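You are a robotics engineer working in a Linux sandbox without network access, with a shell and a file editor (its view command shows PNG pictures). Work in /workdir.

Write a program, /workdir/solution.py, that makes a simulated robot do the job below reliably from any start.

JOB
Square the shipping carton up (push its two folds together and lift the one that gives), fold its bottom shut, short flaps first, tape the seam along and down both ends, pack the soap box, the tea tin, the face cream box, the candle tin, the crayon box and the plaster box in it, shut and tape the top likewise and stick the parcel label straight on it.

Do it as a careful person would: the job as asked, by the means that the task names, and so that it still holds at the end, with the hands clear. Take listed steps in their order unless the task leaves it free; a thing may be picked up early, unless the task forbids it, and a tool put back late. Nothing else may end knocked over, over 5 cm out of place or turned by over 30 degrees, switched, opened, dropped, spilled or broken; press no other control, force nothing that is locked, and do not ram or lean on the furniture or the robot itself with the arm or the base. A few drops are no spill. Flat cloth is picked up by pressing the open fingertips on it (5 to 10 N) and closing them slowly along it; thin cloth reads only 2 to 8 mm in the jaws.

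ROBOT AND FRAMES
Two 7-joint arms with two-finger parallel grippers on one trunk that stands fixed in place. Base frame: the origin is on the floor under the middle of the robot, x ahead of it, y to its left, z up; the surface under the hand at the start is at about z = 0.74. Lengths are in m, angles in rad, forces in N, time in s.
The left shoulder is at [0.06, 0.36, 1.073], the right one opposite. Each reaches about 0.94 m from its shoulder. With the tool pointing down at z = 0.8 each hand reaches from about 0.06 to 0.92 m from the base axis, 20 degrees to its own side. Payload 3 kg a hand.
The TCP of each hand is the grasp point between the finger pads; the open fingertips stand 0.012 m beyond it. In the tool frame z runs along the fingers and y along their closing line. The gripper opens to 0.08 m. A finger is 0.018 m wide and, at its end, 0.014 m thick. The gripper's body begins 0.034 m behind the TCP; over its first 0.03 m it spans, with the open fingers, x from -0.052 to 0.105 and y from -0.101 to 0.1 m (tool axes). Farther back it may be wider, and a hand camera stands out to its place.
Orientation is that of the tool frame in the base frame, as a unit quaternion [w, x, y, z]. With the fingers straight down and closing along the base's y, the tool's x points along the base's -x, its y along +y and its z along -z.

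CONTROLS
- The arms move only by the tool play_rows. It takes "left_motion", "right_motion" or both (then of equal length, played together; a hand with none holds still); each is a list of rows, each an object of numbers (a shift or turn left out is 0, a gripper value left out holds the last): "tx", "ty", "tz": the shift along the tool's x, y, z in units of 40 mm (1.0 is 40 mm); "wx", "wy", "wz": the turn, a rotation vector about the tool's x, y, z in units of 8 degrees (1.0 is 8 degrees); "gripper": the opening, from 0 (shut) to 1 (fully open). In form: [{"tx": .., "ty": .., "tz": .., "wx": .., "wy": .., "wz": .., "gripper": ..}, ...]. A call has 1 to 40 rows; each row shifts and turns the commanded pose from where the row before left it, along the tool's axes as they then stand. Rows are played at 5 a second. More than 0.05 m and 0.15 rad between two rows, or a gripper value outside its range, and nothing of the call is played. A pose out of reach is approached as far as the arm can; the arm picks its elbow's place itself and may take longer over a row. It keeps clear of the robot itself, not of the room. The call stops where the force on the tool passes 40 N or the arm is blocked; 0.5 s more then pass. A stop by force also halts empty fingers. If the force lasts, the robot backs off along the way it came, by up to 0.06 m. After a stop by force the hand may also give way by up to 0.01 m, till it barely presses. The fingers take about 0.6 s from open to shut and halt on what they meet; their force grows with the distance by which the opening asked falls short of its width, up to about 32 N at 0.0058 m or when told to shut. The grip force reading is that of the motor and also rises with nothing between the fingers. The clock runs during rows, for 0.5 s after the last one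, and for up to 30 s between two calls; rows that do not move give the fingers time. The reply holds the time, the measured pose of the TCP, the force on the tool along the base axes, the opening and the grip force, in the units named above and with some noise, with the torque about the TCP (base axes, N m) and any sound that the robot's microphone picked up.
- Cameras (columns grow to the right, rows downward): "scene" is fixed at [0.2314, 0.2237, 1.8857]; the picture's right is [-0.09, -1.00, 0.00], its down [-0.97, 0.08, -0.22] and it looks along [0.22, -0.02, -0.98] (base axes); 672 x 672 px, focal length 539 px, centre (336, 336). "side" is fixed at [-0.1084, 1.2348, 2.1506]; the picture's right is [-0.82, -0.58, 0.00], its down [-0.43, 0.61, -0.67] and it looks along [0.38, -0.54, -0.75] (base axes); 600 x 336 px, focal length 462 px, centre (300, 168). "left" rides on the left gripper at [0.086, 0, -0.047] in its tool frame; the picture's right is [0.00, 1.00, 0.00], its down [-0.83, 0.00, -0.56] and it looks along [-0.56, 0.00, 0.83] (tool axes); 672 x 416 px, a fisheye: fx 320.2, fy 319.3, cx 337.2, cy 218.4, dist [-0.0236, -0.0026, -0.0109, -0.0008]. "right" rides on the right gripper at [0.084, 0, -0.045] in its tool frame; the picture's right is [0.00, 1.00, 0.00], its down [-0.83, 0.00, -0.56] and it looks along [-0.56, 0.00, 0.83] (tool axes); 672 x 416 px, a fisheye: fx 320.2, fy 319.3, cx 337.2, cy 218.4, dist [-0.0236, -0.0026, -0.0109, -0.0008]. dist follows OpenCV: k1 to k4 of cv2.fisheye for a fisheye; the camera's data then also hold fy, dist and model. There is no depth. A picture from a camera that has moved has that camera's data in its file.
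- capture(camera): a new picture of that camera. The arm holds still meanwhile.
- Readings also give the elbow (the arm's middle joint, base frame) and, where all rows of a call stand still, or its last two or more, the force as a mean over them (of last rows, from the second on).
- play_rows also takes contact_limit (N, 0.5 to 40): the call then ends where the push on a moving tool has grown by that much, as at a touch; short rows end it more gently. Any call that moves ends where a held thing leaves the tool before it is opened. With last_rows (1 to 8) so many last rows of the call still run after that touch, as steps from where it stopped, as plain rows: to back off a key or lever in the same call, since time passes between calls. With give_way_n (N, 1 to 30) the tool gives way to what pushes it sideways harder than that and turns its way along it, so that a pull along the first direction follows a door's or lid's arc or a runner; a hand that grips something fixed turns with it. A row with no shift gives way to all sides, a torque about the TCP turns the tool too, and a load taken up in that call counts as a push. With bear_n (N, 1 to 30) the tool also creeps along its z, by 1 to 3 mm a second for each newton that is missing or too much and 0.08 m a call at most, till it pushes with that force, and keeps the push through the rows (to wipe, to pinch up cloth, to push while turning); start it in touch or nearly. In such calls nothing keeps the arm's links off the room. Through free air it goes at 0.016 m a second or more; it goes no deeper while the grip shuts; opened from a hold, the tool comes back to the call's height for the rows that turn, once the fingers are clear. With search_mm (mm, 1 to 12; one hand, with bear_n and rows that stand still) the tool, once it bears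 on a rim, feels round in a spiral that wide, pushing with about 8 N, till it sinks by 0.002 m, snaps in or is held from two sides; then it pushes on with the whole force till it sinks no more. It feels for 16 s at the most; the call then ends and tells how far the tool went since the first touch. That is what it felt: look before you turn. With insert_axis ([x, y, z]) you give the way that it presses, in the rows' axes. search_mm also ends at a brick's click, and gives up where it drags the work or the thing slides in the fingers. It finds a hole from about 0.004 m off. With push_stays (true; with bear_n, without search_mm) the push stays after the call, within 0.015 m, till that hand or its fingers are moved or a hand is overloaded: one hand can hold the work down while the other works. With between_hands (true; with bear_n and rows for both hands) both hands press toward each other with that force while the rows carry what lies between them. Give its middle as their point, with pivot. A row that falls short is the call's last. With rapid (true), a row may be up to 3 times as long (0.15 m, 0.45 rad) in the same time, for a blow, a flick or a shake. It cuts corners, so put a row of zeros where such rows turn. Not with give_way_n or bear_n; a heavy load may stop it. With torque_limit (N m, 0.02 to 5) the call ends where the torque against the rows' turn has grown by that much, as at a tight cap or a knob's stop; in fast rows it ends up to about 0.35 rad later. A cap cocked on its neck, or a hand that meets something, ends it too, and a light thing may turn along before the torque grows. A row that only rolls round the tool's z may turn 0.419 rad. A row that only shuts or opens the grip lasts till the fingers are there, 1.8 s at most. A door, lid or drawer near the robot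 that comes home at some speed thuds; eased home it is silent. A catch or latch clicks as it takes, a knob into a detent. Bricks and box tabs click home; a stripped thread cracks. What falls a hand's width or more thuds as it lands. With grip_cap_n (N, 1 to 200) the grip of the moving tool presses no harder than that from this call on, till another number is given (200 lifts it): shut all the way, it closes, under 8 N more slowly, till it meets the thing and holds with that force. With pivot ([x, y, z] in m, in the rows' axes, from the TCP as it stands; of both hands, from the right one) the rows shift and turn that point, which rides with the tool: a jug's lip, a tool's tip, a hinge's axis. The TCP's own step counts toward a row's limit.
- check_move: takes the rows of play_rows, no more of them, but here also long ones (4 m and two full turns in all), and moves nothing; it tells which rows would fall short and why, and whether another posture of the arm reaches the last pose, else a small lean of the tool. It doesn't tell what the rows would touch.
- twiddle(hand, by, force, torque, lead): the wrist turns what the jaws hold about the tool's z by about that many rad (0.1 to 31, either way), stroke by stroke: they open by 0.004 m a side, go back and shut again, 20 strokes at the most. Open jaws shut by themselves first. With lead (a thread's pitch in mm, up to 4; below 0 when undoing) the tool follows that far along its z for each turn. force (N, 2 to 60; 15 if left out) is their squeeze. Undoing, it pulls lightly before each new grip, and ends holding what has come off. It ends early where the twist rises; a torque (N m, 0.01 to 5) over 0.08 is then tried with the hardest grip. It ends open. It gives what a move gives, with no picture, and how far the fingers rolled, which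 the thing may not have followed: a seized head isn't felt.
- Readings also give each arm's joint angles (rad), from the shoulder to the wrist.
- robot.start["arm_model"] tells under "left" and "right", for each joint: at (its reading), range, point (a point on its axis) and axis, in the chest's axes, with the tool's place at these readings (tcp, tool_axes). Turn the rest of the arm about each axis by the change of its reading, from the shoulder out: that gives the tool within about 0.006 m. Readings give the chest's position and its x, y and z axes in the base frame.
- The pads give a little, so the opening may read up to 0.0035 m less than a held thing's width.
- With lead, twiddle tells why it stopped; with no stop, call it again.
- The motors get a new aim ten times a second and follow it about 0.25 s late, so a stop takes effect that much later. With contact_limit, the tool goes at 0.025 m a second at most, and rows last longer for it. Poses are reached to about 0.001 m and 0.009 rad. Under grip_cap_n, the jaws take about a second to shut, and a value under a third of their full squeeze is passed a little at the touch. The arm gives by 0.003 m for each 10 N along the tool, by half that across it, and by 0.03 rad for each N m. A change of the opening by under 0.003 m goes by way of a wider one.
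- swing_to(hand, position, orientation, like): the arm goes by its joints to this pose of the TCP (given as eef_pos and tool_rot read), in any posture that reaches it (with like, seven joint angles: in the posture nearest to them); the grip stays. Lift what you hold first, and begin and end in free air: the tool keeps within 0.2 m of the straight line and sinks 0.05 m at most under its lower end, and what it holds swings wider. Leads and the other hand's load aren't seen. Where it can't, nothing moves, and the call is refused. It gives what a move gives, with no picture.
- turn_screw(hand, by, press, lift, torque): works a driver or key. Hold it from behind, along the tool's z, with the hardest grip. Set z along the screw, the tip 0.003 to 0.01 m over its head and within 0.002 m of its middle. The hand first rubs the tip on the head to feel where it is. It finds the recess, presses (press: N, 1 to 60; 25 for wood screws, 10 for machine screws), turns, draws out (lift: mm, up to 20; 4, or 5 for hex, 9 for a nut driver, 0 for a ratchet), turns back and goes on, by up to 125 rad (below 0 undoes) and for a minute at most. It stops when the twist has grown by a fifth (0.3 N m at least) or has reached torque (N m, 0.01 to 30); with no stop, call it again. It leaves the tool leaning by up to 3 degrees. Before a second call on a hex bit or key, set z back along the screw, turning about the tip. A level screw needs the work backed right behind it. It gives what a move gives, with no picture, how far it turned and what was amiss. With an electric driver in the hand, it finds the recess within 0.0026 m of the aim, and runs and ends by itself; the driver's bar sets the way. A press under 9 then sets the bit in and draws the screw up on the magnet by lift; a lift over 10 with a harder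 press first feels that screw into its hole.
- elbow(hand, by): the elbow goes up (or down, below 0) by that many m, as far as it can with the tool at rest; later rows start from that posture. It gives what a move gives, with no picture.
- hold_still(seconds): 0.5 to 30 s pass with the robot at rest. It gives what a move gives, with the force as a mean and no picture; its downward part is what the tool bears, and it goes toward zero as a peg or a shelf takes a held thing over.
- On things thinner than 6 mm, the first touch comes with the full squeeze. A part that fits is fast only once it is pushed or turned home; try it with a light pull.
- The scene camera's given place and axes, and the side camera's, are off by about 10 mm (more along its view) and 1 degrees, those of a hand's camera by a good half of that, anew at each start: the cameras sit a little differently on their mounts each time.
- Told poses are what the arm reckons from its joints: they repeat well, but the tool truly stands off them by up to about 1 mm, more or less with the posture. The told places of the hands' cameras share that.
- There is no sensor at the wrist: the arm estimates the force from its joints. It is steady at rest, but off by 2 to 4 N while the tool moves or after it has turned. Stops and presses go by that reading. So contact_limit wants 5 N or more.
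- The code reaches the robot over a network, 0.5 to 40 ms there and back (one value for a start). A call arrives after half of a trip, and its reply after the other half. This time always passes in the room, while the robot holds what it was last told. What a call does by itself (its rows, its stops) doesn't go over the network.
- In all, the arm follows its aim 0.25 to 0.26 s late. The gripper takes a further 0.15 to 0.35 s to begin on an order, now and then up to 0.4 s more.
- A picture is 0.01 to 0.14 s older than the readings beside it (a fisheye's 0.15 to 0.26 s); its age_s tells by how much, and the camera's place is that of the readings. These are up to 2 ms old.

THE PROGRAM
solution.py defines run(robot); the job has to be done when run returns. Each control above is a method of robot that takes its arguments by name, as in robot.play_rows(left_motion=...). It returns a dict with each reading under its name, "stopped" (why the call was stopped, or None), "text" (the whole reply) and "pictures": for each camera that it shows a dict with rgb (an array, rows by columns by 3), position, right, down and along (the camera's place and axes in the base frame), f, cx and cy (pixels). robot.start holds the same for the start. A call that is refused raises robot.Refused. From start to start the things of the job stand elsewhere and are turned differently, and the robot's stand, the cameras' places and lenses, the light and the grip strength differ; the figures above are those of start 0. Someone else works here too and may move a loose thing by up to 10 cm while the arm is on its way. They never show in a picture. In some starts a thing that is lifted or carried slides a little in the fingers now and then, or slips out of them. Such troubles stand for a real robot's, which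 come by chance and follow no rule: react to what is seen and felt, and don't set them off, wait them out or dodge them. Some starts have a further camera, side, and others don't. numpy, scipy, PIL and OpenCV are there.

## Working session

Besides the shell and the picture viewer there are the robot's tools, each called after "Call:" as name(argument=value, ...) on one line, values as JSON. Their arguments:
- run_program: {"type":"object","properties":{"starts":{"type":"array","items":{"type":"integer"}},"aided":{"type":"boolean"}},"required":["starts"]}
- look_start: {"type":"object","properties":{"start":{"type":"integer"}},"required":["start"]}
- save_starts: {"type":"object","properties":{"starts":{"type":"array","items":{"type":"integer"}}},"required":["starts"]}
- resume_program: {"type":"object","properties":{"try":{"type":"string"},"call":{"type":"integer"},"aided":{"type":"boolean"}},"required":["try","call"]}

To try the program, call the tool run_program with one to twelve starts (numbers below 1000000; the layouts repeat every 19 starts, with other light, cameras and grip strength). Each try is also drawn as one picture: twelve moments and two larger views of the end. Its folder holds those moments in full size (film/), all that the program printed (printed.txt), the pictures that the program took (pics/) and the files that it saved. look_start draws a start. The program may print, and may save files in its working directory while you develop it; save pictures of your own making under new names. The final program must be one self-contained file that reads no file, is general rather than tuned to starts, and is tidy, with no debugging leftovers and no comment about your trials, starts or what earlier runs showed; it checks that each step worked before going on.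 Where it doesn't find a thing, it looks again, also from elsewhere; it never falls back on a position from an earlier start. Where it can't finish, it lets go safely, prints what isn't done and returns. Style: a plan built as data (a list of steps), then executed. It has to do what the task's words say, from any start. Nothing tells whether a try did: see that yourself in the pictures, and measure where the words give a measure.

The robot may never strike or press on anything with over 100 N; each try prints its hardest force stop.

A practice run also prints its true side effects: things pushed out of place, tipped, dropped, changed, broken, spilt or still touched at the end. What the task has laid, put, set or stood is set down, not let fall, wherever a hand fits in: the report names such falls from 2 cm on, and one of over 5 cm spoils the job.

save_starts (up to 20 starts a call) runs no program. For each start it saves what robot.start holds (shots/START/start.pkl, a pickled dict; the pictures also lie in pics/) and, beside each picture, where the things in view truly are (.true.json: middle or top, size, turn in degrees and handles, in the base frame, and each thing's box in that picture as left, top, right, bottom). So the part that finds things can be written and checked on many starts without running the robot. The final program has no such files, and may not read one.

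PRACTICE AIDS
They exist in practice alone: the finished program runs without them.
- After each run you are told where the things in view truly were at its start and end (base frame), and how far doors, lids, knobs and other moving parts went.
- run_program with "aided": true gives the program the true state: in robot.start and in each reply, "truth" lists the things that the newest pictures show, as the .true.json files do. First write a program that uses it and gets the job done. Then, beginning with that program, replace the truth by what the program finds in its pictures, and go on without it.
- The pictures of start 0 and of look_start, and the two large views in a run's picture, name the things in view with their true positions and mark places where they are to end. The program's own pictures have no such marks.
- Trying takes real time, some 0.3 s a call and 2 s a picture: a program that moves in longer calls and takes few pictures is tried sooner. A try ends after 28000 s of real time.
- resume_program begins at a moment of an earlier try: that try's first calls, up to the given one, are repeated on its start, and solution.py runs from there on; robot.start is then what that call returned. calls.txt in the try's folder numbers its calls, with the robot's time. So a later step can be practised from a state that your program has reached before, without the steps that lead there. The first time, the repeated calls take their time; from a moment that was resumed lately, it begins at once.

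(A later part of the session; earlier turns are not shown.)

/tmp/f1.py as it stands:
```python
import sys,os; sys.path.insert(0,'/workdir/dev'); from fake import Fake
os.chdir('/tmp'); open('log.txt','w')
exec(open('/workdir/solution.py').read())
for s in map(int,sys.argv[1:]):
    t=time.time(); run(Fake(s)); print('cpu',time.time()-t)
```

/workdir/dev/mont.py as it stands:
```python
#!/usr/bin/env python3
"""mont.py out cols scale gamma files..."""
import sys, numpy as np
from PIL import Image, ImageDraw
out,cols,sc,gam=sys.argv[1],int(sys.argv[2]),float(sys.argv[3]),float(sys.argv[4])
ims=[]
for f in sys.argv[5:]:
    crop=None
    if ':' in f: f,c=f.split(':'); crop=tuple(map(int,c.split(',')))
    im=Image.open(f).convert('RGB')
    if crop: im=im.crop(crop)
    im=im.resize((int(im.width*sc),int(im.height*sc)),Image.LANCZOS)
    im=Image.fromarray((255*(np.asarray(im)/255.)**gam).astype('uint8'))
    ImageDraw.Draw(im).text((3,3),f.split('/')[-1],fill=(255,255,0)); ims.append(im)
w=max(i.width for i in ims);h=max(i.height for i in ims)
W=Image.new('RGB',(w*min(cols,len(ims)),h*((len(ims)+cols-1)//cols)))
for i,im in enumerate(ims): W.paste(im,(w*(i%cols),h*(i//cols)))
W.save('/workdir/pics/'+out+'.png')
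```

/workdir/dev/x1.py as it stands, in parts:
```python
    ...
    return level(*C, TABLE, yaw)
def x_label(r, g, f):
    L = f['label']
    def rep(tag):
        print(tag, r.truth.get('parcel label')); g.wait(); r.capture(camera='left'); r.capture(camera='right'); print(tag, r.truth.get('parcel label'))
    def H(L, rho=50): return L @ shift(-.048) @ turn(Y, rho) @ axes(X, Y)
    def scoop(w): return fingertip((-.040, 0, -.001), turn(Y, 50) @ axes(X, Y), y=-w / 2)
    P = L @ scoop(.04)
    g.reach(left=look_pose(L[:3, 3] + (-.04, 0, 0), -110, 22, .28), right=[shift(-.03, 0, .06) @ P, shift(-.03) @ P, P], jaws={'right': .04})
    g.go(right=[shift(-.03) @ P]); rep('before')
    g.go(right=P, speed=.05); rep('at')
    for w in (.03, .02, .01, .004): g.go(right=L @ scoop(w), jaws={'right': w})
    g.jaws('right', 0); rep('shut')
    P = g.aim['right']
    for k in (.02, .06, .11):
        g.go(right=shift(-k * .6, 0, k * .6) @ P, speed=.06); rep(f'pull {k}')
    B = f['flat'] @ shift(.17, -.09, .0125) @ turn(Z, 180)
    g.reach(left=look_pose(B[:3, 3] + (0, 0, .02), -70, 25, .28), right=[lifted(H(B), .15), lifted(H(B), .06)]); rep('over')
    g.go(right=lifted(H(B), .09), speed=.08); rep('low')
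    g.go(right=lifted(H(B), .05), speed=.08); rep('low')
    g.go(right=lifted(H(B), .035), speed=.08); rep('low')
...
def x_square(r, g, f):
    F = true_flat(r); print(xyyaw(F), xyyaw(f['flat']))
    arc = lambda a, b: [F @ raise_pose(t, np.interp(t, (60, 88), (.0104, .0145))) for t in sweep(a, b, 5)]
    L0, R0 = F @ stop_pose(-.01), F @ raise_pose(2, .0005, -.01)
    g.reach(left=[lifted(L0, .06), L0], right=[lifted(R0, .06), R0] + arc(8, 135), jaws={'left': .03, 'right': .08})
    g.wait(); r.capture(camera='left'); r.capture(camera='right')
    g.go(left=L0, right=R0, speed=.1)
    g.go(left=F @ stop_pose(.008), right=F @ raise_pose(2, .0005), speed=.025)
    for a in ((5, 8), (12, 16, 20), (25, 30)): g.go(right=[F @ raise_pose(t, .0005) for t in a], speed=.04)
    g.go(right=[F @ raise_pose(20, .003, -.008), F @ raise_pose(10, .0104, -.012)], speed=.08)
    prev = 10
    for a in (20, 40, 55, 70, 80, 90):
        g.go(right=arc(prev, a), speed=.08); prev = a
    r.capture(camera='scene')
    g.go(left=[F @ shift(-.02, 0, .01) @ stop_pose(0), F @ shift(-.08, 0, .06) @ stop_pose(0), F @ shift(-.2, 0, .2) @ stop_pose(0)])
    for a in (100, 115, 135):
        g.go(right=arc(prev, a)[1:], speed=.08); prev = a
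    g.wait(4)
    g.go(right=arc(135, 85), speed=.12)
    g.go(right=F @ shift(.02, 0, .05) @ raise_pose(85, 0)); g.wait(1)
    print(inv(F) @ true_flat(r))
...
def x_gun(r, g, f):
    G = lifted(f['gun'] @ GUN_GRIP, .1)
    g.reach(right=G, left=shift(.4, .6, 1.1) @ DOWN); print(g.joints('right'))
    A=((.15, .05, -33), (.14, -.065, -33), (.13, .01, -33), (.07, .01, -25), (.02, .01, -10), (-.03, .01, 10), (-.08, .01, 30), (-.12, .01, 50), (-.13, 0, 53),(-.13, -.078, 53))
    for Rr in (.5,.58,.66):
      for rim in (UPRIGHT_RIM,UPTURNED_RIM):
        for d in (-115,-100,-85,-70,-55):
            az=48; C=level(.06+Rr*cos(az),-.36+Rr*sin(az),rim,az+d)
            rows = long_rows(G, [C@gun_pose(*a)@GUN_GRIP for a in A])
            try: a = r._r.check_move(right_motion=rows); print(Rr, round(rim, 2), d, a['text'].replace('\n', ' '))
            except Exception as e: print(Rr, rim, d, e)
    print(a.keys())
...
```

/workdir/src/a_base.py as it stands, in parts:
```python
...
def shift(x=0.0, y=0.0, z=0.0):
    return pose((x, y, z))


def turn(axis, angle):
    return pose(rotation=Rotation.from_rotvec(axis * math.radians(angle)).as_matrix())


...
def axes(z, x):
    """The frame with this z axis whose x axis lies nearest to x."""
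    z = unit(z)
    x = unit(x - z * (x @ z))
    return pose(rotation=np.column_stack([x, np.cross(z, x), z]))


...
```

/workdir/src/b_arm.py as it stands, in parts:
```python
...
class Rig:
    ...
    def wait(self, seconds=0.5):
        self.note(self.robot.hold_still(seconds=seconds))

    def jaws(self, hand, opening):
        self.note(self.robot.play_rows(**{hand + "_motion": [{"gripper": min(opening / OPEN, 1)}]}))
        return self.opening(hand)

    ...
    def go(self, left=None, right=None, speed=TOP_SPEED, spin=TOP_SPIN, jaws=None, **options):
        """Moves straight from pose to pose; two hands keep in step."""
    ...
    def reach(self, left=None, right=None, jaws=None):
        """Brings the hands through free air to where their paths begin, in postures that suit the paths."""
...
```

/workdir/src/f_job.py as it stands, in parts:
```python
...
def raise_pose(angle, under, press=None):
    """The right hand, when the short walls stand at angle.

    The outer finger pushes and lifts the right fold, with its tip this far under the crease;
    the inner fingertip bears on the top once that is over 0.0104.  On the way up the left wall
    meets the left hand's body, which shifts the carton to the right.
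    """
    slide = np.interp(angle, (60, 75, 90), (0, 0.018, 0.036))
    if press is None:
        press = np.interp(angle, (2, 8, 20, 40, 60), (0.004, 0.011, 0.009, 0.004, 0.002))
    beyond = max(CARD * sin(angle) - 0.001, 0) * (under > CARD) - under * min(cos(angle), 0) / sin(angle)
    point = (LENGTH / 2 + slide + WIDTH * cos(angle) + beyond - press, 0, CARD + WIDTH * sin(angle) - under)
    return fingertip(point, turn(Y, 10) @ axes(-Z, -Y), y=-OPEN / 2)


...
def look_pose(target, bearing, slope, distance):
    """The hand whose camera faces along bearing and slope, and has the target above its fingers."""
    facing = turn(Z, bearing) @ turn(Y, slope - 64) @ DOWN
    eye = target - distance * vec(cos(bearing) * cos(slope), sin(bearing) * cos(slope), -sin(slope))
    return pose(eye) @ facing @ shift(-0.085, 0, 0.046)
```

Call:
run_program(starts=[4,6,12], aided=true)

```text
start 4: the program ran to its end; ended at 27 s after 20 calls; force stops 0; side effects: parcel right is still touched; parcel back is still touched; picture: runs/028_start4/film.png
truly, at the start (base frame, m): shipping carton middle [0.602, 0.167, 0.742], turned -97.0 degrees; soap box middle [0.665, 0.49, 0.758], turned 11.0 degrees; shipping carton inside top [0.558, 0.173, 0.828], turned -97.0 degrees; tea tin middle [0.764, 0.504, 0.765], turned 28.0 degrees; face cream box middle [0.863, 0.518, 0.765], turned 4.0 degrees; candle tin middle [0.677, 0.405, 0.761], turned -27.0 degrees; crayon box middle [0.776, 0.419, 0.754], turned 6.0 degrees; plaster box middle [0.875, 0.433, 0.757], turned 12.0 degrees; parcel label middle [0.722, -0.429, 0.815], turned -79.0 degrees; shipping carton back wall middle [0.582, -0.001, 0.752], turned to 178.0 degrees (shut 90.0, open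 0.0); shipping carton back bottom flap middle [0.488, 0.01, 0.752], turned to 0.0 degrees (shut 90.0, open 0.0); shipping carton right bottom flap middle [0.488, -0.025, 0.745], turned to -0.0 degrees (shut 90.0, open 0.0); shipping carton back top flap middle [0.675, -0.012, 0.752], turned to 0.0 degrees (shut 90.0, open 0.0); shipping carton front bottom flap middle [0.509, 0.179, 0.742], turned to 0.0 degrees (shut 90.0, open 0.0); shipping carton left wall middle [0.606, 0.202, 0.749], turned to 2.0 degrees (shut 90.0, open 0.0); shipping carton front top flap middle [0.695, 0.156, 0.742], turned to 0.0 degrees (shut 90.0, open 0.0)
truly, at the end (base frame, m): shipping carton middle [0.602, 0.157, 0.742], turned -96.0 degrees; soap box middle [0.665, 0.49, 0.758], turned 11.0 degrees; shipping carton inside top [0.558, 0.162, 0.828], turned -96.0 degrees; tea tin middle [0.764, 0.504, 0.765], turned 28.0 degrees; face cream box middle [0.863, 0.518, 0.765], turned 4.0 degrees; candle tin middle [0.677, 0.405, 0.761], turned -27.0 degrees; crayon box middle [0.776, 0.419, 0.754], turned 6.0 degrees; plaster box middle [0.875, 0.433, 0.757], turned 12.0 degrees; parcel label middle [0.722, -0.429, 0.815], turned -79.0 degrees; shipping carton back wall middle [0.607, 0.202, 0.909], turned to 74.7 degrees (shut 90.0, open 0.0); shipping carton right wall middle [0.591, 0.058, 0.826], turned to 105.3 degrees (shut 90.0, open 0.0); shipping carton back top flap middle [0.7, 0.191, 0.909], turned to 0.0 degrees (shut 90.0, open 0.0); shipping carton back bottom flap middle [0.514, 0.212, 0.909], turned to 0.0 degrees (shut 90.0, open 0.0); shipping carton right top flap middle [0.68, 0.048, 0.826], turned to -0.0 degrees (shut 90.0, open 0.0); shipping carton right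 bottom flap middle [0.502, 0.068, 0.826], turned to -0.0 degrees (shut 90.0, open 0.0); shipping carton left wall middle [0.618, 0.3, 0.825], turned to 105.3 degrees (shut 90.0, open 0.0)
truly, parts that move: shipping carton back wall turns from 90 (shut) to 0 (open) degrees: 178 at the start, 74.7 to 178 on the way, 74.7 at the end; shipping carton back bottom flap turns from 90 (shut) to 0 (open) degrees: 0 at the start, 0 to 0 on the way, 0 at the end; shipping carton right bottom flap turns from 90 (shut) to 0 (open) degrees: -0 at the start, -0 to -0 on the way, -0 at the end; shipping carton back top flap turns from 90 (shut) to 0 (open) degrees: 0 at the start, 0 to 0 on the way, 0 at the end; shipping carton front bottom flap turns from 90 (shut) to 0 (open) degrees: 0 at the start, 0 to 0.1 on the way, 0.1 at the end; shipping carton left wall turns from 90 (shut) to 0 (open) degrees: 2 at the start, 2 to 105.3 on the way, 105.3 at the end; shipping carton front top flap turns from 90 (shut) to 0 (open) degrees: 0 at the start, 0 to 0.1 on the way, 0.1 at the end; shipping carton left bottom flap turns from 90 (shut) to 0 (open) degrees: 0 at the start, 0 to 0 on the way, 0 at the end

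start 6: the program ran to its end; ended at 26 s after 20 calls; force stops 0; side effects: none; picture: runs/028_start6/film.png
truly, at the start (base frame, m): shipping carton middle [0.483, 0.16, 0.742], turned -90.0 degrees; soap box middle [0.446, 0.473, 0.758], turned 41.0 degrees; shipping carton inside top [0.438, 0.16, 0.828], turned -90.0 degrees; tea tin middle [0.525, 0.534, 0.765], turned 58.0 degrees; face cream box middle [0.604, 0.595, 0.765], turned 34.0 degrees; candle tin middle [0.498, 0.405, 0.761], turned 3.0 degrees; crayon box middle [0.577, 0.466, 0.754], turned 36.0 degrees; plaster box middle [0.656, 0.527, 0.757], turned 42.0 degrees; parcel label middle [0.532, -0.38, 0.815], turned -90.0 degrees; shipping carton back wall middle [0.483, -0.01, 0.752], turned to 178.0 degrees (shut 90.0, open 0.0); picking tray middle [0.551, 0.5, 0.747], turned 38.0 degrees; shipping carton back bottom flap middle [0.389, -0.01, 0.752], turned to 0.0 degrees (shut 90.0, open 0.0); shipping carton back top flap middle [0.577, -0.01, 0.752], turned to 0.0 degrees (shut 90.0, open 0.0); shipping carton left wall middle [0.483, 0.195, 0.749], turned to 2.0 degrees (shut 90.0, open 0.0); shipping carton front bottom flap middle [0.389, 0.16, 0.742], turned to 0.0 degrees (shut 90.0, open 0.0); shipping carton front top flap middle [0.577, 0.16, 0.742], turned to 0.0 degrees (shut 90.0, open 0.0)
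truly, at the end (base frame, m): shipping carton middle [0.483, 0.16, 0.742], turned -90.0 degrees; soap box middle [0.446, 0.473, 0.758], turned 41.0 degrees; shipping carton inside top [0.438, 0.16, 0.828], turned -90.0 degrees; tea tin middle [0.525, 0.534, 0.765], turned 58.0 degrees; face cream box middle [0.604, 0.595, 0.765], turned 34.0 degrees; candle tin middle [0.498, 0.405, 0.761], turned 3.0 degrees; crayon box middle [0.577, 0.466, 0.754], turned 36.0 degrees; plaster box middle [0.656, 0.527, 0.757], turned 42.0 degrees; parcel label middle [0.541, -0.38, 0.815], turned -90.0 degrees; label feeder middle [0.558, -0.38, 0.777], turned -90.0 degrees; blue tape gun middle [0.498, -0.225, 0.769], turned 0.0 degrees; shipping carton back top flap middle [0.577, -0.01, 0.752], turned to 0.0 degrees (shut 90.0, open 0.0); shipping carton back wall middle [0.483, -0.01, 0.752], turned to 178.0 degrees (shut 90.0, open 0.0); shipping carton right bottom flap middle [0.393, -0.045, 0.745], turned to -0.0 degrees (shut 90.0, open 0.0); shipping carton back bottom flap middle [0.389, -0.01, 0.752], turned to 0.0 degrees (shut 90.0, open 0.0); carton leaflet middle [0.858, 0.05, 0.873], turned -90.0 degrees
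truly, parts that move: shipping carton back wall turns from 90 (shut) to 0 (open) degrees: 178 at the start, 178 to 178 on the way, 178 at the end; shipping carton back bottom flap turns from 90 (shut) to 0 (open) degrees: 0 at the start, 0 to 0 on the way, 0 at the end; shipping carton back top flap turns from 90 (shut) to 0 (open) degrees: 0 at the start, 0 to 0 on the way, 0 at the end; shipping carton left wall turns from 90 (shut) to 0 (open) degrees: 2 at the start, 2 to 2 on the way, 2 at the end; shipping carton front bottom flap turns from 90 (shut) to 0 (open) degrees: 0 at the start, 0 to 0 on the way, 0 at the end; shipping carton front top flap turns from 90 (shut) to 0 (open) degrees: 0 at the start, 0 to 0 on the way, 0 at the end; shipping carton left bottom flap turns from 90 (shut) to 0 (open) degrees: 0 at the start, 0 to 0 on the way, 0 at the end; shipping carton right bottom flap turns from 90 (shut) to 0 (open) degrees: -0 at the start, -0 to -0 on the way, -0 at the end

start 12: the program ran to its end; ended at 5 s after 31 calls; force stops 0; side effects: none; picture: runs/028_start12/film.png
truly, at the start (base frame, m): shipping carton middle [0.573, 0.151, 0.742], turned -93.0 degrees; soap box middle [0.839, 0.378, 0.758], turned 170.0 degrees; shipping carton inside top [0.529, 0.153, 0.828], turned -93.0 degrees; tea tin middle [0.741, 0.399, 0.765], turned -173.0 degrees; face cream box middle [0.643, 0.421, 0.765], turned 163.0 degrees; candle tin middle [0.857, 0.461, 0.761], turned 132.0 degrees; crayon box middle [0.76, 0.483, 0.754], turned 165.0 degrees; plaster box middle [0.662, 0.505, 0.757], turned 171.0 degrees; parcel label middle [0.641, -0.369, 0.815], turned -101.0 degrees; shipping carton back bottom flap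 middle [0.47, -0.013, 0.752], turned to 0.0 degrees (shut 90.0, open 0.0); shipping carton back wall middle [0.563, -0.019, 0.752], turned to 178.0 degrees (shut 90.0, open 0.0); shipping carton left bottom flap middle [0.485, 0.191, 0.749], turned to 0.0 degrees (shut 90.0, open 0.0); shipping carton left wall middle [0.575, 0.186, 0.749], turned to 2.0 degrees (shut 90.0, open 0.0); shipping carton back top flap middle [0.657, -0.024, 0.752], turned to 0.0 degrees (shut 90.0, open 0.0); shipping carton front bottom flap middle [0.48, 0.156, 0.742], turned to 0.0 degrees (shut 90.0, open 0.0); blue tape gun middle [0.586, -0.202, 0.769], turned -9.0 degrees
truly, at the end (base frame, m): shipping carton middle [0.573, 0.151, 0.742], turned -93.0 degrees; soap box middle [0.839, 0.378, 0.758], turned 170.0 degrees; shipping carton inside top [0.529, 0.153, 0.828], turned -93.0 degrees; tea tin middle [0.741, 0.399, 0.765], turned -173.0 degrees; face cream box middle [0.643, 0.421, 0.765], turned 163.0 degrees; candle tin middle [0.857, 0.461, 0.761], turned 132.0 degrees; crayon box middle [0.76, 0.483, 0.754], turned 165.0 degrees; plaster box middle [0.662, 0.505, 0.757], turned 171.0 degrees; parcel label middle [0.641, -0.369, 0.815], turned -101.0 degrees; blue tape gun middle [0.586, -0.202, 0.769], turned -9.0 degrees; shipping carton right wall middle [0.561, -0.054, 0.745], turned to 2.0 degrees (shut 90.0, open 0.0); shipping carton right bottom flap middle [0.472, -0.049, 0.745], turned to -0.0 degrees (shut 90.0, open 0.0); shipping carton back wall middle [0.563, -0.019, 0.752], turned to 178.0 degrees (shut 90.0, open 0.0); label feeder middle [0.666, -0.373, 0.777], turned -101.0 degrees; shipping carton back bottom flap middle [0.47, -0.013, 0.752],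 turned to 0.0 degrees (shut 90.0, open 0.0); shipping carton back top flap middle [0.657, -0.024, 0.752], turned to 0.0 degrees (shut 90.0, open 0.0)
truly, parts that move: shipping carton back bottom flap turns from 90 (shut) to 0 (open) degrees: 0 at the start, 0 to 0 on the way, 0 at the end; shipping carton back wall turns from 90 (shut) to 0 (open) degrees: 178 at the start, 178 to 178 on the way, 178 at the end; shipping carton left bottom flap turns from 90 (shut) to 0 (open) degrees: 0 at the start, 0 to 0 on the way, 0 at the end; shipping carton left wall turns from 90 (shut) to 0 (open) degrees: 2 at the start, 2 to 2 on the way, 2 at the end; shipping carton back top flap turns from 90 (shut) to 0 (open) degrees: 0 at the start, 0 to 0 on the way, 0 at the end; shipping carton front bottom flap turns from 90 (shut) to 0 (open) degrees: 0 at the start, 0 to 0 on the way, 0 at the end; shipping carton front top flap turns from 90 (shut) to 0 (open) degrees: 0 at the start, 0 to 0 on the way, 0 at the end; shipping carton right wall turns from 90 (shut) to 0 (open) degrees: 2 at the start, 2 to 2 on the way, 2 at the end
```

```bash
cd /workdir; cut -c1-190 runs/028_start4/log.txt | tail -n +6 | head -28; cut -c1-230 runs/028_start12/log.txt; grep -v '^  #' runs/028_start6/log.txt | sed "s/'size.*'yaw'//; s/'name.*'centre'//" | uniq | cut -c1-200
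```

```text
  #6 play4 t=8.2 L(0.618,0.295,0.754) F(0,14,0) o30 R(0.572,-0.085,0.767) F(-0,-13,2) o80 | bw=178 lw=2 C[0.602, 0.165, 0.742] -97/0 
  #7 play4 t=9.5 R(0.573,-0.080,0.784) F(1,-19,-1) o80 | bw=172 lw=8 C[0.602, 0.169, 0.742] -97/0 
  #8 play6 t=11.2 R(0.575,-0.072,0.820) F(0,-15,1) o80 | bw=160 lw=20 C[0.602, 0.168, 0.742] -97/0 
  #9 play4 t=12.5 R(0.576,-0.059,0.849) F(-0,-14,4) o80 | bw=149 lw=31 C[0.602, 0.167, 0.742] -97/0 
  #10 play6 t=14.2 R(0.570,-0.093,0.782) F(4,-0,-0) o80 | bw=175 lw=5 C[0.601, 0.16, 0.742] -97/0 
  #11 play4 t=15.5 R(0.575,-0.073,0.811) F(-2,-21,3) o80 | bw=164 lw=16 C[0.603, 0.17, 0.742] -97/0 
  #12 play5 t=17.1 R(0.578,-0.047,0.865) F(-1,-17,7) o80 | bw=143 lw=37 C[0.602, 0.169, 0.742] -97/0 
  #13 play4 t=18.4 R(0.582,-0.015,0.897) F(-0,-14,11) o80 | bw=126 lw=54 C[0.602, 0.167, 0.742] -97/0 
  #14 play4 t=19.7 R(0.585,0.011,0.914) F(1,-15,7) o80 | bw=116 lw=64 C[0.602, 0.165, 0.742] -97/0 
  #15 play3 t=20.8 R(0.587,0.026,0.922) F(-1,-16,11) o80 | bw=108 lw=72 C[0.603, 0.161, 0.742] -97/0 
  #16 play3 t=21.9 R(0.590,0.042,0.927) F(-1,-17,18) o80 | bw=101 lw=79 C[0.603, 0.157, 0.742] -97/0 
  #18 play7 t=24.6 L(0.642,0.494,0.952) F(-1,4,-1) o30 | bw=100 lw=80 C[0.602, 0.157, 0.742] -96/0 
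  #19 play2 t=25.5 R(0.594,0.076,0.931) F(5,-5,25) o80 | bw=90 lw=90 C[0.602, 0.157, 0.742] -96/0 
  #20 play3 t=26.6 R(0.598,0.119,0.926) F(3,5,35) o78 | bw=75 lw=105 C[0.602, 0.157, 0.742] -96/0 
Traceback (most recent call last):
  File "solution.py", line 1068, in run
    try: {6: x_label, 18: x_drag, 4: x_square, 12: x_gun}[s](r, g, f)
         ~~~~~~~~~~~~~~~~~~~~~~~~~~~~~~~~~~~~~~~~~~~~~~~~~~~^^^^^^^^^
  File "solution.py", line 1042, in x_square
    g.go(right=arc(prev, a)[1:], speed=.08); prev = a
    ~~~~^^^^^^^^^^^^^^^^^^^^^^^^^^^^^^^^^^^
  File "solution.py", line 380, in go
    return self.play({hand: path[1:] for hand, path in poses.items()}, jaws, **options)
           ~~~~~~~~~^^^^^^^^^^^^^^^^^^^^^^^^^^^^^^^^^^^^^^^^^^^^^^^^^^^^^^^^^^^^^^^^^^^
  File "solution.py", line 367, in play
    raise Trouble(self.reply["stopped"] or "an arm fell short of its aim")
<run_path>.Trouble: an arm fell short of its aim

12
  #1 play21 t=4.9 L(0.400,0.600,1.100) F(-1,0,-1) o80 R(0.536,-0.211,0.879) F(3,6,-1) o80 | bw=178 C[0.573, 0.151, 0.742] -93/0 
[[ 0.342  0.176 -0.119  2.447 -1.854  0.201 -0.963]]
0.5 0.84 -115 right hand would fall short: row 1, 2, 3, 4, 7, 8, 9, 10 (row 1: joint 5, 7 at its end (1 is at the shoulder); short by 0.009 m and 0.209 rad; no clear posture reaches the last pose from here; it does with the tool t
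0.5 0.84 -100 right hand would fall short: row 8, 9, 10 (row 8: the arm would meet the other arm; short by 0.004 m and 0.017 rad; another posture of the arm reaches the last pose)
0.5 0.84 -85 right hand would fall short: row 8, 9, 10 (row 8: the arm would meet the robot's body; short by 0.076 m and 0.244 rad; another posture of the arm reaches the last pose)
0.5 0.84 -70 right hand would fall short: row 8, 9, 10 (row 8: the arm would meet the robot's body; short by 0.012 m and 0.035 rad; another posture of the arm reaches the last pose)
0.5 0.84 -55 every row is in reach
0.5 0.93 -115 right hand would fall short: row 2, 3, 7, 8, 9, 10 (row 2: joint 5, 7 at its end (1 is at the shoulder); short by 0.078 m and 0.0 rad; no clear posture reaches the last pose from here; it does with the tool turned by
0.5 0.93 -100 right hand would fall short: row 8, 9, 10 (row 8: joint 5, 6 at its end (1 is at the shoulder); short by 0.087 m and 0.279 rad; no clear posture reaches the last pose from here; it does with the tool turned by [0.07,
0.5 0.93 -85 right hand would fall short: row 8, 9, 10 (row 8: the arm would meet the robot's body; short by 0.023 m and 0.07 rad; another posture of the arm reaches the last pose)
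0.5 0.93 -70 right hand would fall short: row 9, 10 (row 9: the arm would meet the robot's body; short by 0.024 m and 0.052 rad; another posture of the arm reaches the last pose)
0.5 0.93 -55 every row is in reach
0.58 0.84 -115 right hand would fall short: row 2, 3, 6, 7, 8, 9, 10 (row 2: joint 5, 7 at its end (1 is at the shoulder); short by 0.111 m and 0.035 rad; no clear posture reaches the last pose from here; it does with the tool tur
0.58 0.84 -100 right hand would fall short: row 8, 9, 10 (row 8: the arm would meet the other arm; short by 0.047 m and 0.157 rad; no clear posture reaches the last pose from here; it does with the tool turned by [0.07, 0.07, 0.24
0.58 0.84 -85 right hand would fall short: row 8, 9, 10 (row 8: the arm would meet the other arm; short by 0.081 m and 0.262 rad; another posture of the arm reaches the last pose)
0.58 0.84 -70 right hand would fall short: row 8, 9, 10 (row 8: the arm would meet the robot's body; short by 0.046 m and 0.157 rad; another posture of the arm reaches the last pose)
0.58 0.84 -55 every row is in reach
0.58 0.93 -115 right hand would fall short: row 2, 7, 8, 9, 10 (row 2: joint 5, 7 at its end (1 is at the shoulder); short by 0.031 m and 0.017 rad; no clear posture reaches the last pose from here)
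0.58 0.93 -100 right hand would fall short: row 8, 9, 10 (row 8: joint 5, 6 at its end (1 is at the shoulder); short by 0.103 m and 0.349 rad; no clear posture reaches the last pose from here; it does with the tool turned by [0.01
0.58 0.93 -85 right hand would fall short: row 8, 9, 10 (row 8: the arm would meet the other arm; short by 0.029 m and 0.105 rad; another posture of the arm reaches the last pose)
0.58 0.93 -70 every row is in reach
0.58 0.93 -55 every row is in reach
0.66 0.84 -115 right hand would fall short: row 2, 3, 5, 7, 8, 9, 10 (row 2: joint 5, 7 at its end (1 is at the shoulder); short by 0.078 m and 0.017 rad; another posture of the arm reaches the last pose)
0.66 0.84 -100 right hand would fall short: row 8, 9, 10 (row 8: the arm would meet the other arm; short by 0.062 m and 0.209 rad; no clear posture reaches the last pose from here; it does with the tool turned by [0.105, -0.122, 0
0.66 0.84 -85 right hand would fall short: row 8, 9, 10 (row 8: the arm would meet the other arm; short by 0.08 m and 0.262 rad; another posture of the arm reaches the last pose)
0.66 0.84 -70 right hand would fall short: row 10 (row 10: the arm would meet the robot's body; short by 0.052 m and 0.0 rad; another posture of the arm reaches the last pose)
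0.66 0.84 -55 right hand would fall short: row 1, 7, 8, 9, 10 (row 1: the arm is stretched; short by 0.01 m and 0.052 rad; another posture of the arm reaches the last pose)
0.66 0.93 -115 right hand would fall short: row 5, 6, 7, 8, 9, 10 (row 5: joint 7 at its end (1 is at the shoulder); short by 0.047 m and 0.122 rad; no clear posture reaches the last pose from here; it does with the tool turned by
0.66 0.93 -100 right hand would fall short: row 8, 9, 10 (row 8: the arm would meet the robot's body; short by 0.099 m and 0.332 rad; no clear posture reaches the last pose from here; it does with the tool turned by [0.017, 0.454,
0.66 0.93 -85 right hand would fall short: row 9, 10 (row 9: the arm would meet the other arm; short by 0.021 m and 0.052 rad; no clear posture reaches the last pose from here; it does with the tool turned by [0.052, 0.087, 0.244]
0.66 0.93 -70 right hand would fall short: row 8, 9, 10 (row 8: the arm would meet the robot's body; short by 0.011 m and 0.035 rad; another posture of the arm reaches the last pose)
0.66 0.93 -55 right hand would fall short: row 1, 2, 8, 9, 10 (row 1: the arm is stretched; short by 0.042 m and 0.227 rad; another posture of the arm reaches the last pose)
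dict_keys(['stopped', 'text', 'right hand would fall short', 'truth', 'pictures'])
6
before {: [0.532, -0.38, 0.815], : -90.0, 'tilt': 0, 'foot_top_z': [0.814, 0.816]}
at {: [0.541, -0.38, 0.818], : -90.0, 'tilt': 2, 'foot_top_z': [0.815, 0.822]}
at {: [0.541, -0.38, 0.818], : -90.0, 'tilt': 4, 'foot_top_z': [0.815, 0.822]}
shut {: [0.541, -0.38, 0.817], : -90.0, 'tilt': 0, 'foot_top_z': [0.815, 0.819]}
Traceback (most recent call last):
  File "solution.py", line 1068, in run
    try: {6: x_label, 18: x_drag, 4: x_square, 12: x_gun}[s](r, g, f)
         ~~~~~~~~~~~~~~~~~~~~~~~~~~~~~~~~~~~~~~~~~~~~~~~~~~~^^^^^^^^^
  File "solution.py", line 1012, in x_label
    g.go(right=shift(-k * .6, 0, k * .6) @ P, speed=.06); rep(f'pull {k}')
    ~~~~^^^^^^^^^^^^^^^^^^^^^^^^^^^^^^^^^^^^^^^^^^^^^^^^
  File "solution.py", line 380, in go
    return self.play({hand: path[1:] for hand, path in poses.items()}, jaws, **options)
           ~~~~~~~~~^^^^^^^^^^^^^^^^^^^^^^^^^^^^^^^^^^^^^^^^^^^^^^^^^^^^^^^^^^^^^^^^^^^
  File "solution.py", line 367, in play
    raise Trouble(self.reply["stopped"] or "an arm fell short of its aim")
<run_path>.Trouble: stopped in row 2 (right hand): the held thing left the tool; the commanded pose is now the measured one
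```

```bash
cd /workdir && P=runs/028_start6/pics; ls $P | grep png | tr '\n' ' '; L=($(ls $P/*left.png | tail -3)); R=($(ls $P/*right.png | tail -3)); dev/mont.py a 3 1.6 0.8 ${L[0]}:190,0,490,240 ${L[1]}:190,0,490,240 ${L[2]}:190,0,490,240 ${R[0]}:220,170,520,410 ${R[1]}:220,170,520,410 ${R[2]}:220,170,520,410; grep '^  #' runs/028_start6/log.txt | cut -c1-100 | grep play
```

```text
000_left.png 000_right.png 000_scene.png 000_side.png 008_left.png 009_right.png 012_left.png 013_right.png 022_left.png 023_right.png   #1 play1 t=1.6 R(0.479,0.074,1.047) F(0,-0,-0) o40 | bw=178 lw=2 C[0.483, 0.16, 0.742] -90/0 
  #3 play16 t=9.4 L(0.546,-0.226,0.943) F(-1,-0,1) o80 | bw=178 C[0.483, 0.16, 0.742] -90/0 
  #4 play2 t=10.3 R(0.467,-0.381,0.835) F(4,-0,0) o40 | bw=178 C[0.483, 0.16, 0.742] -90/0 
  #8 play3 t=12.5 R(0.497,-0.381,0.836) F(5,-2,-1) o40 | bw=178 C[0.483, 0.16, 0.742] -90/0 
  #12 play1 t=14.9 R(0.494,-0.380,0.833) F(6,-0,0) o30 | bw=178 C[0.483, 0.16, 0.742] -90/0 
  #13 play1 t=16.1 R(0.490,-0.381,0.830) F(6,0,0) o20 | bw=178 C[0.483, 0.16, 0.742] -90/0 
  #14 play1 t=17.3 R(0.486,-0.381,0.826) F(6,-1,-1) o10 | bw=178 C[0.483, 0.16, 0.742] -90/0 
  #15 play1 t=18.6 R(0.483,-0.381,0.825) F(4,-0,2) o7 | bw=178 C[0.483, 0.16, 0.742] -90/0 
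  #16 play1 t=24.1 R(0.483,-0.381,0.825) F(4,-0,3) o7 | bw=178 C[0.483, 0.16, 0.742] -90/0 
  #20 play2 t=26.3 R(0.474,-0.380,0.833) F(5,-1,0) o0 | bw=178 C[0.483, 0.16, 0.742] -90/0 STOP stop
```

View /workdir/pics/a.png

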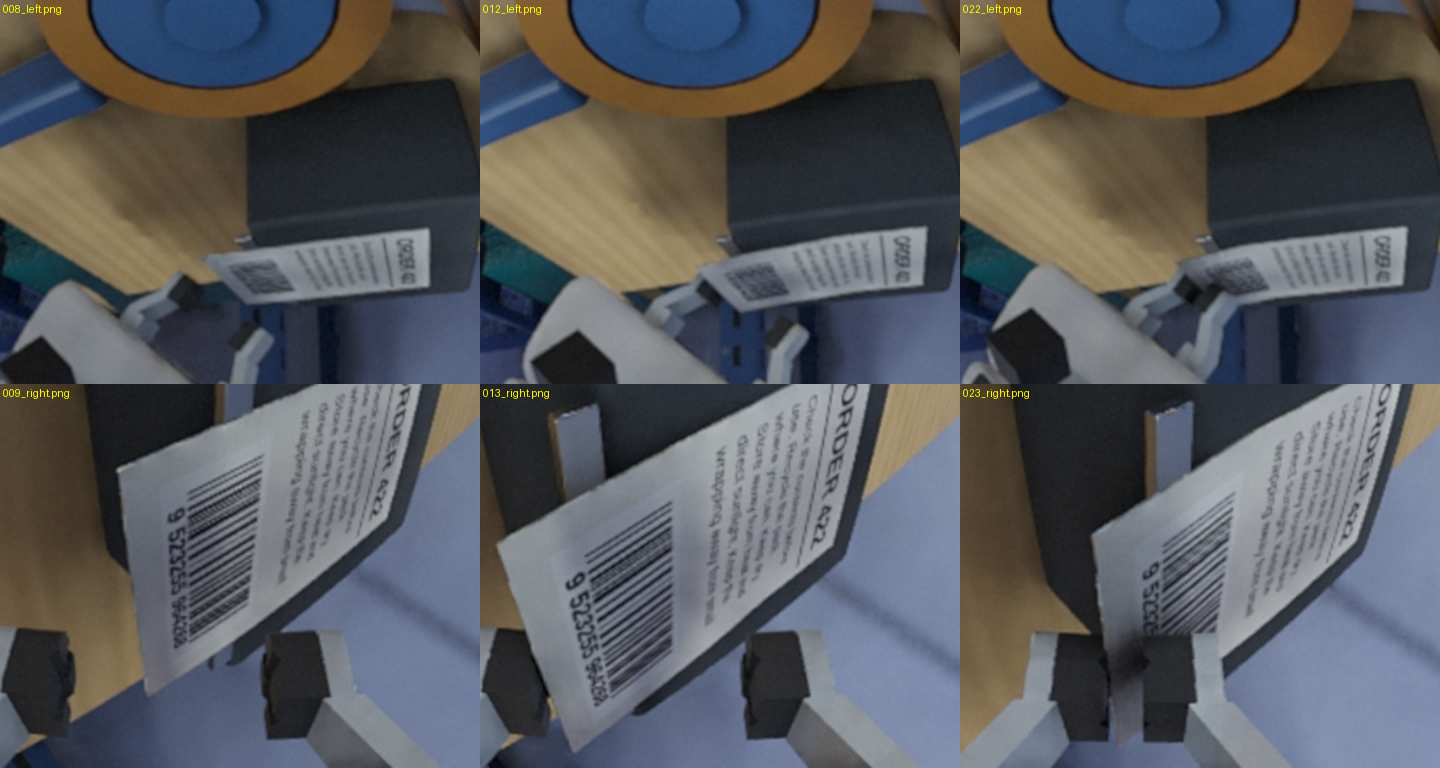

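```bash
cd /workdir && python3 - <<'EOF'
s=open('src/f_job.py').read()
s=s.replace("np.interp(angle, (60, 75, 90), (0, 0.018, 0.036))","np.interp(angle, (55, 90), (0, 0.021))")
s=s.replace("(2, 8, 20, 40, 60), (0.004, 0.011, 0.009, 0.004, 0.002))","(2, 8, 20, 40, 88, 100), (0.004, 0.011, 0.009, 0.005, 0.005, 0.002))")
open('src/f_job.py','w').write(s)
s=open('dev/x1.py').read()
s=s.replace("np.interp(t, (60, 88), (.0104, .0145))","np.interp(t, (20, 80, 92), (.007, .0104, .0135))").replace("F @ raise_pose(10, .0104, -.012)","F @ raise_pose(12, .007, -.012)").replace("prev = 10","prev = 12").replace("(25, 30))","(25, 30, 35, 40))").replace("    g.go(right=[F @ raise_pose(20, .003","    g.wait(1); g.go(right=[F @ raise_pose(30, .001, -.002), F @ raise_pose(20, .003")
a=s.index("    def H(L, rho"); b=s.index("    P = g.aim['right']")
s=s[:a]+'''    def H(L): return L @ shift(-.039) @ turn(Y, rho) @ shift(-.009) @ turn(Z, -beta) @ shift(-.003) @ axes(X, Y)
    P = H(L)
    g.reach(left=look_pose(L[:3, 3] + (-.04, 0, 0), -110, 22, .28), right=[shift(-.04, 0, .06) @ P, shift(-.04) @ P, P], jaws={'right': .036})
    g.go(right=[shift(-.04) @ P])
    g.go(right=P, speed=.08); rep('at')
    g.jaws('right', 0); rep('shut')
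'''+s[b:]
s=s.replace("def x_label(r, g, f):","def x_label(r, g, f, rho=35, beta=25):").replace("{6: x_label,","{6: x_label, 8: lambda *a: x_label(*a, 50, 0),")
s=s.replace("(.5,.58,.66)","(.46,.52,.58,.62)").replace("(-115,-100,-85,-70,-55)","(-65,-58,-50,-40,-30)").replace("a['text'].replace('\\n', ' ')","a['text'].replace('\\n', ' ').replace('right hand would fall short', '')[:70]")
open('dev/x1.py','w').write(s)
EOF
./build dev/wrap.py dev/known.py dev/x1.py;  python3 /tmp/f1.py 4 6 8; grep -v '^  #.*\(play\|hold\)' /tmp/log.txt | grep -v 'name\|^ \[' | cut -c1-150
```

```text
1067 solution.py
4
(0.6020,0.1670,0.7400,-97.0) (0.6008,0.1683,0.7400,-96.9)
[[ 1. -0.  0.  0.]
cpu 0.0940406322479248
6
cpu 0.17270541191101074
8
  #2 swin t=4.8 R(0.503,-0.385,0.884) F(0,0,0) o36 | bw=178 lw=2 rw=2 C[0.512, 0.142, 0.742] -85/0 heard: rip, snap 
cpu 0.3686668872833252
```

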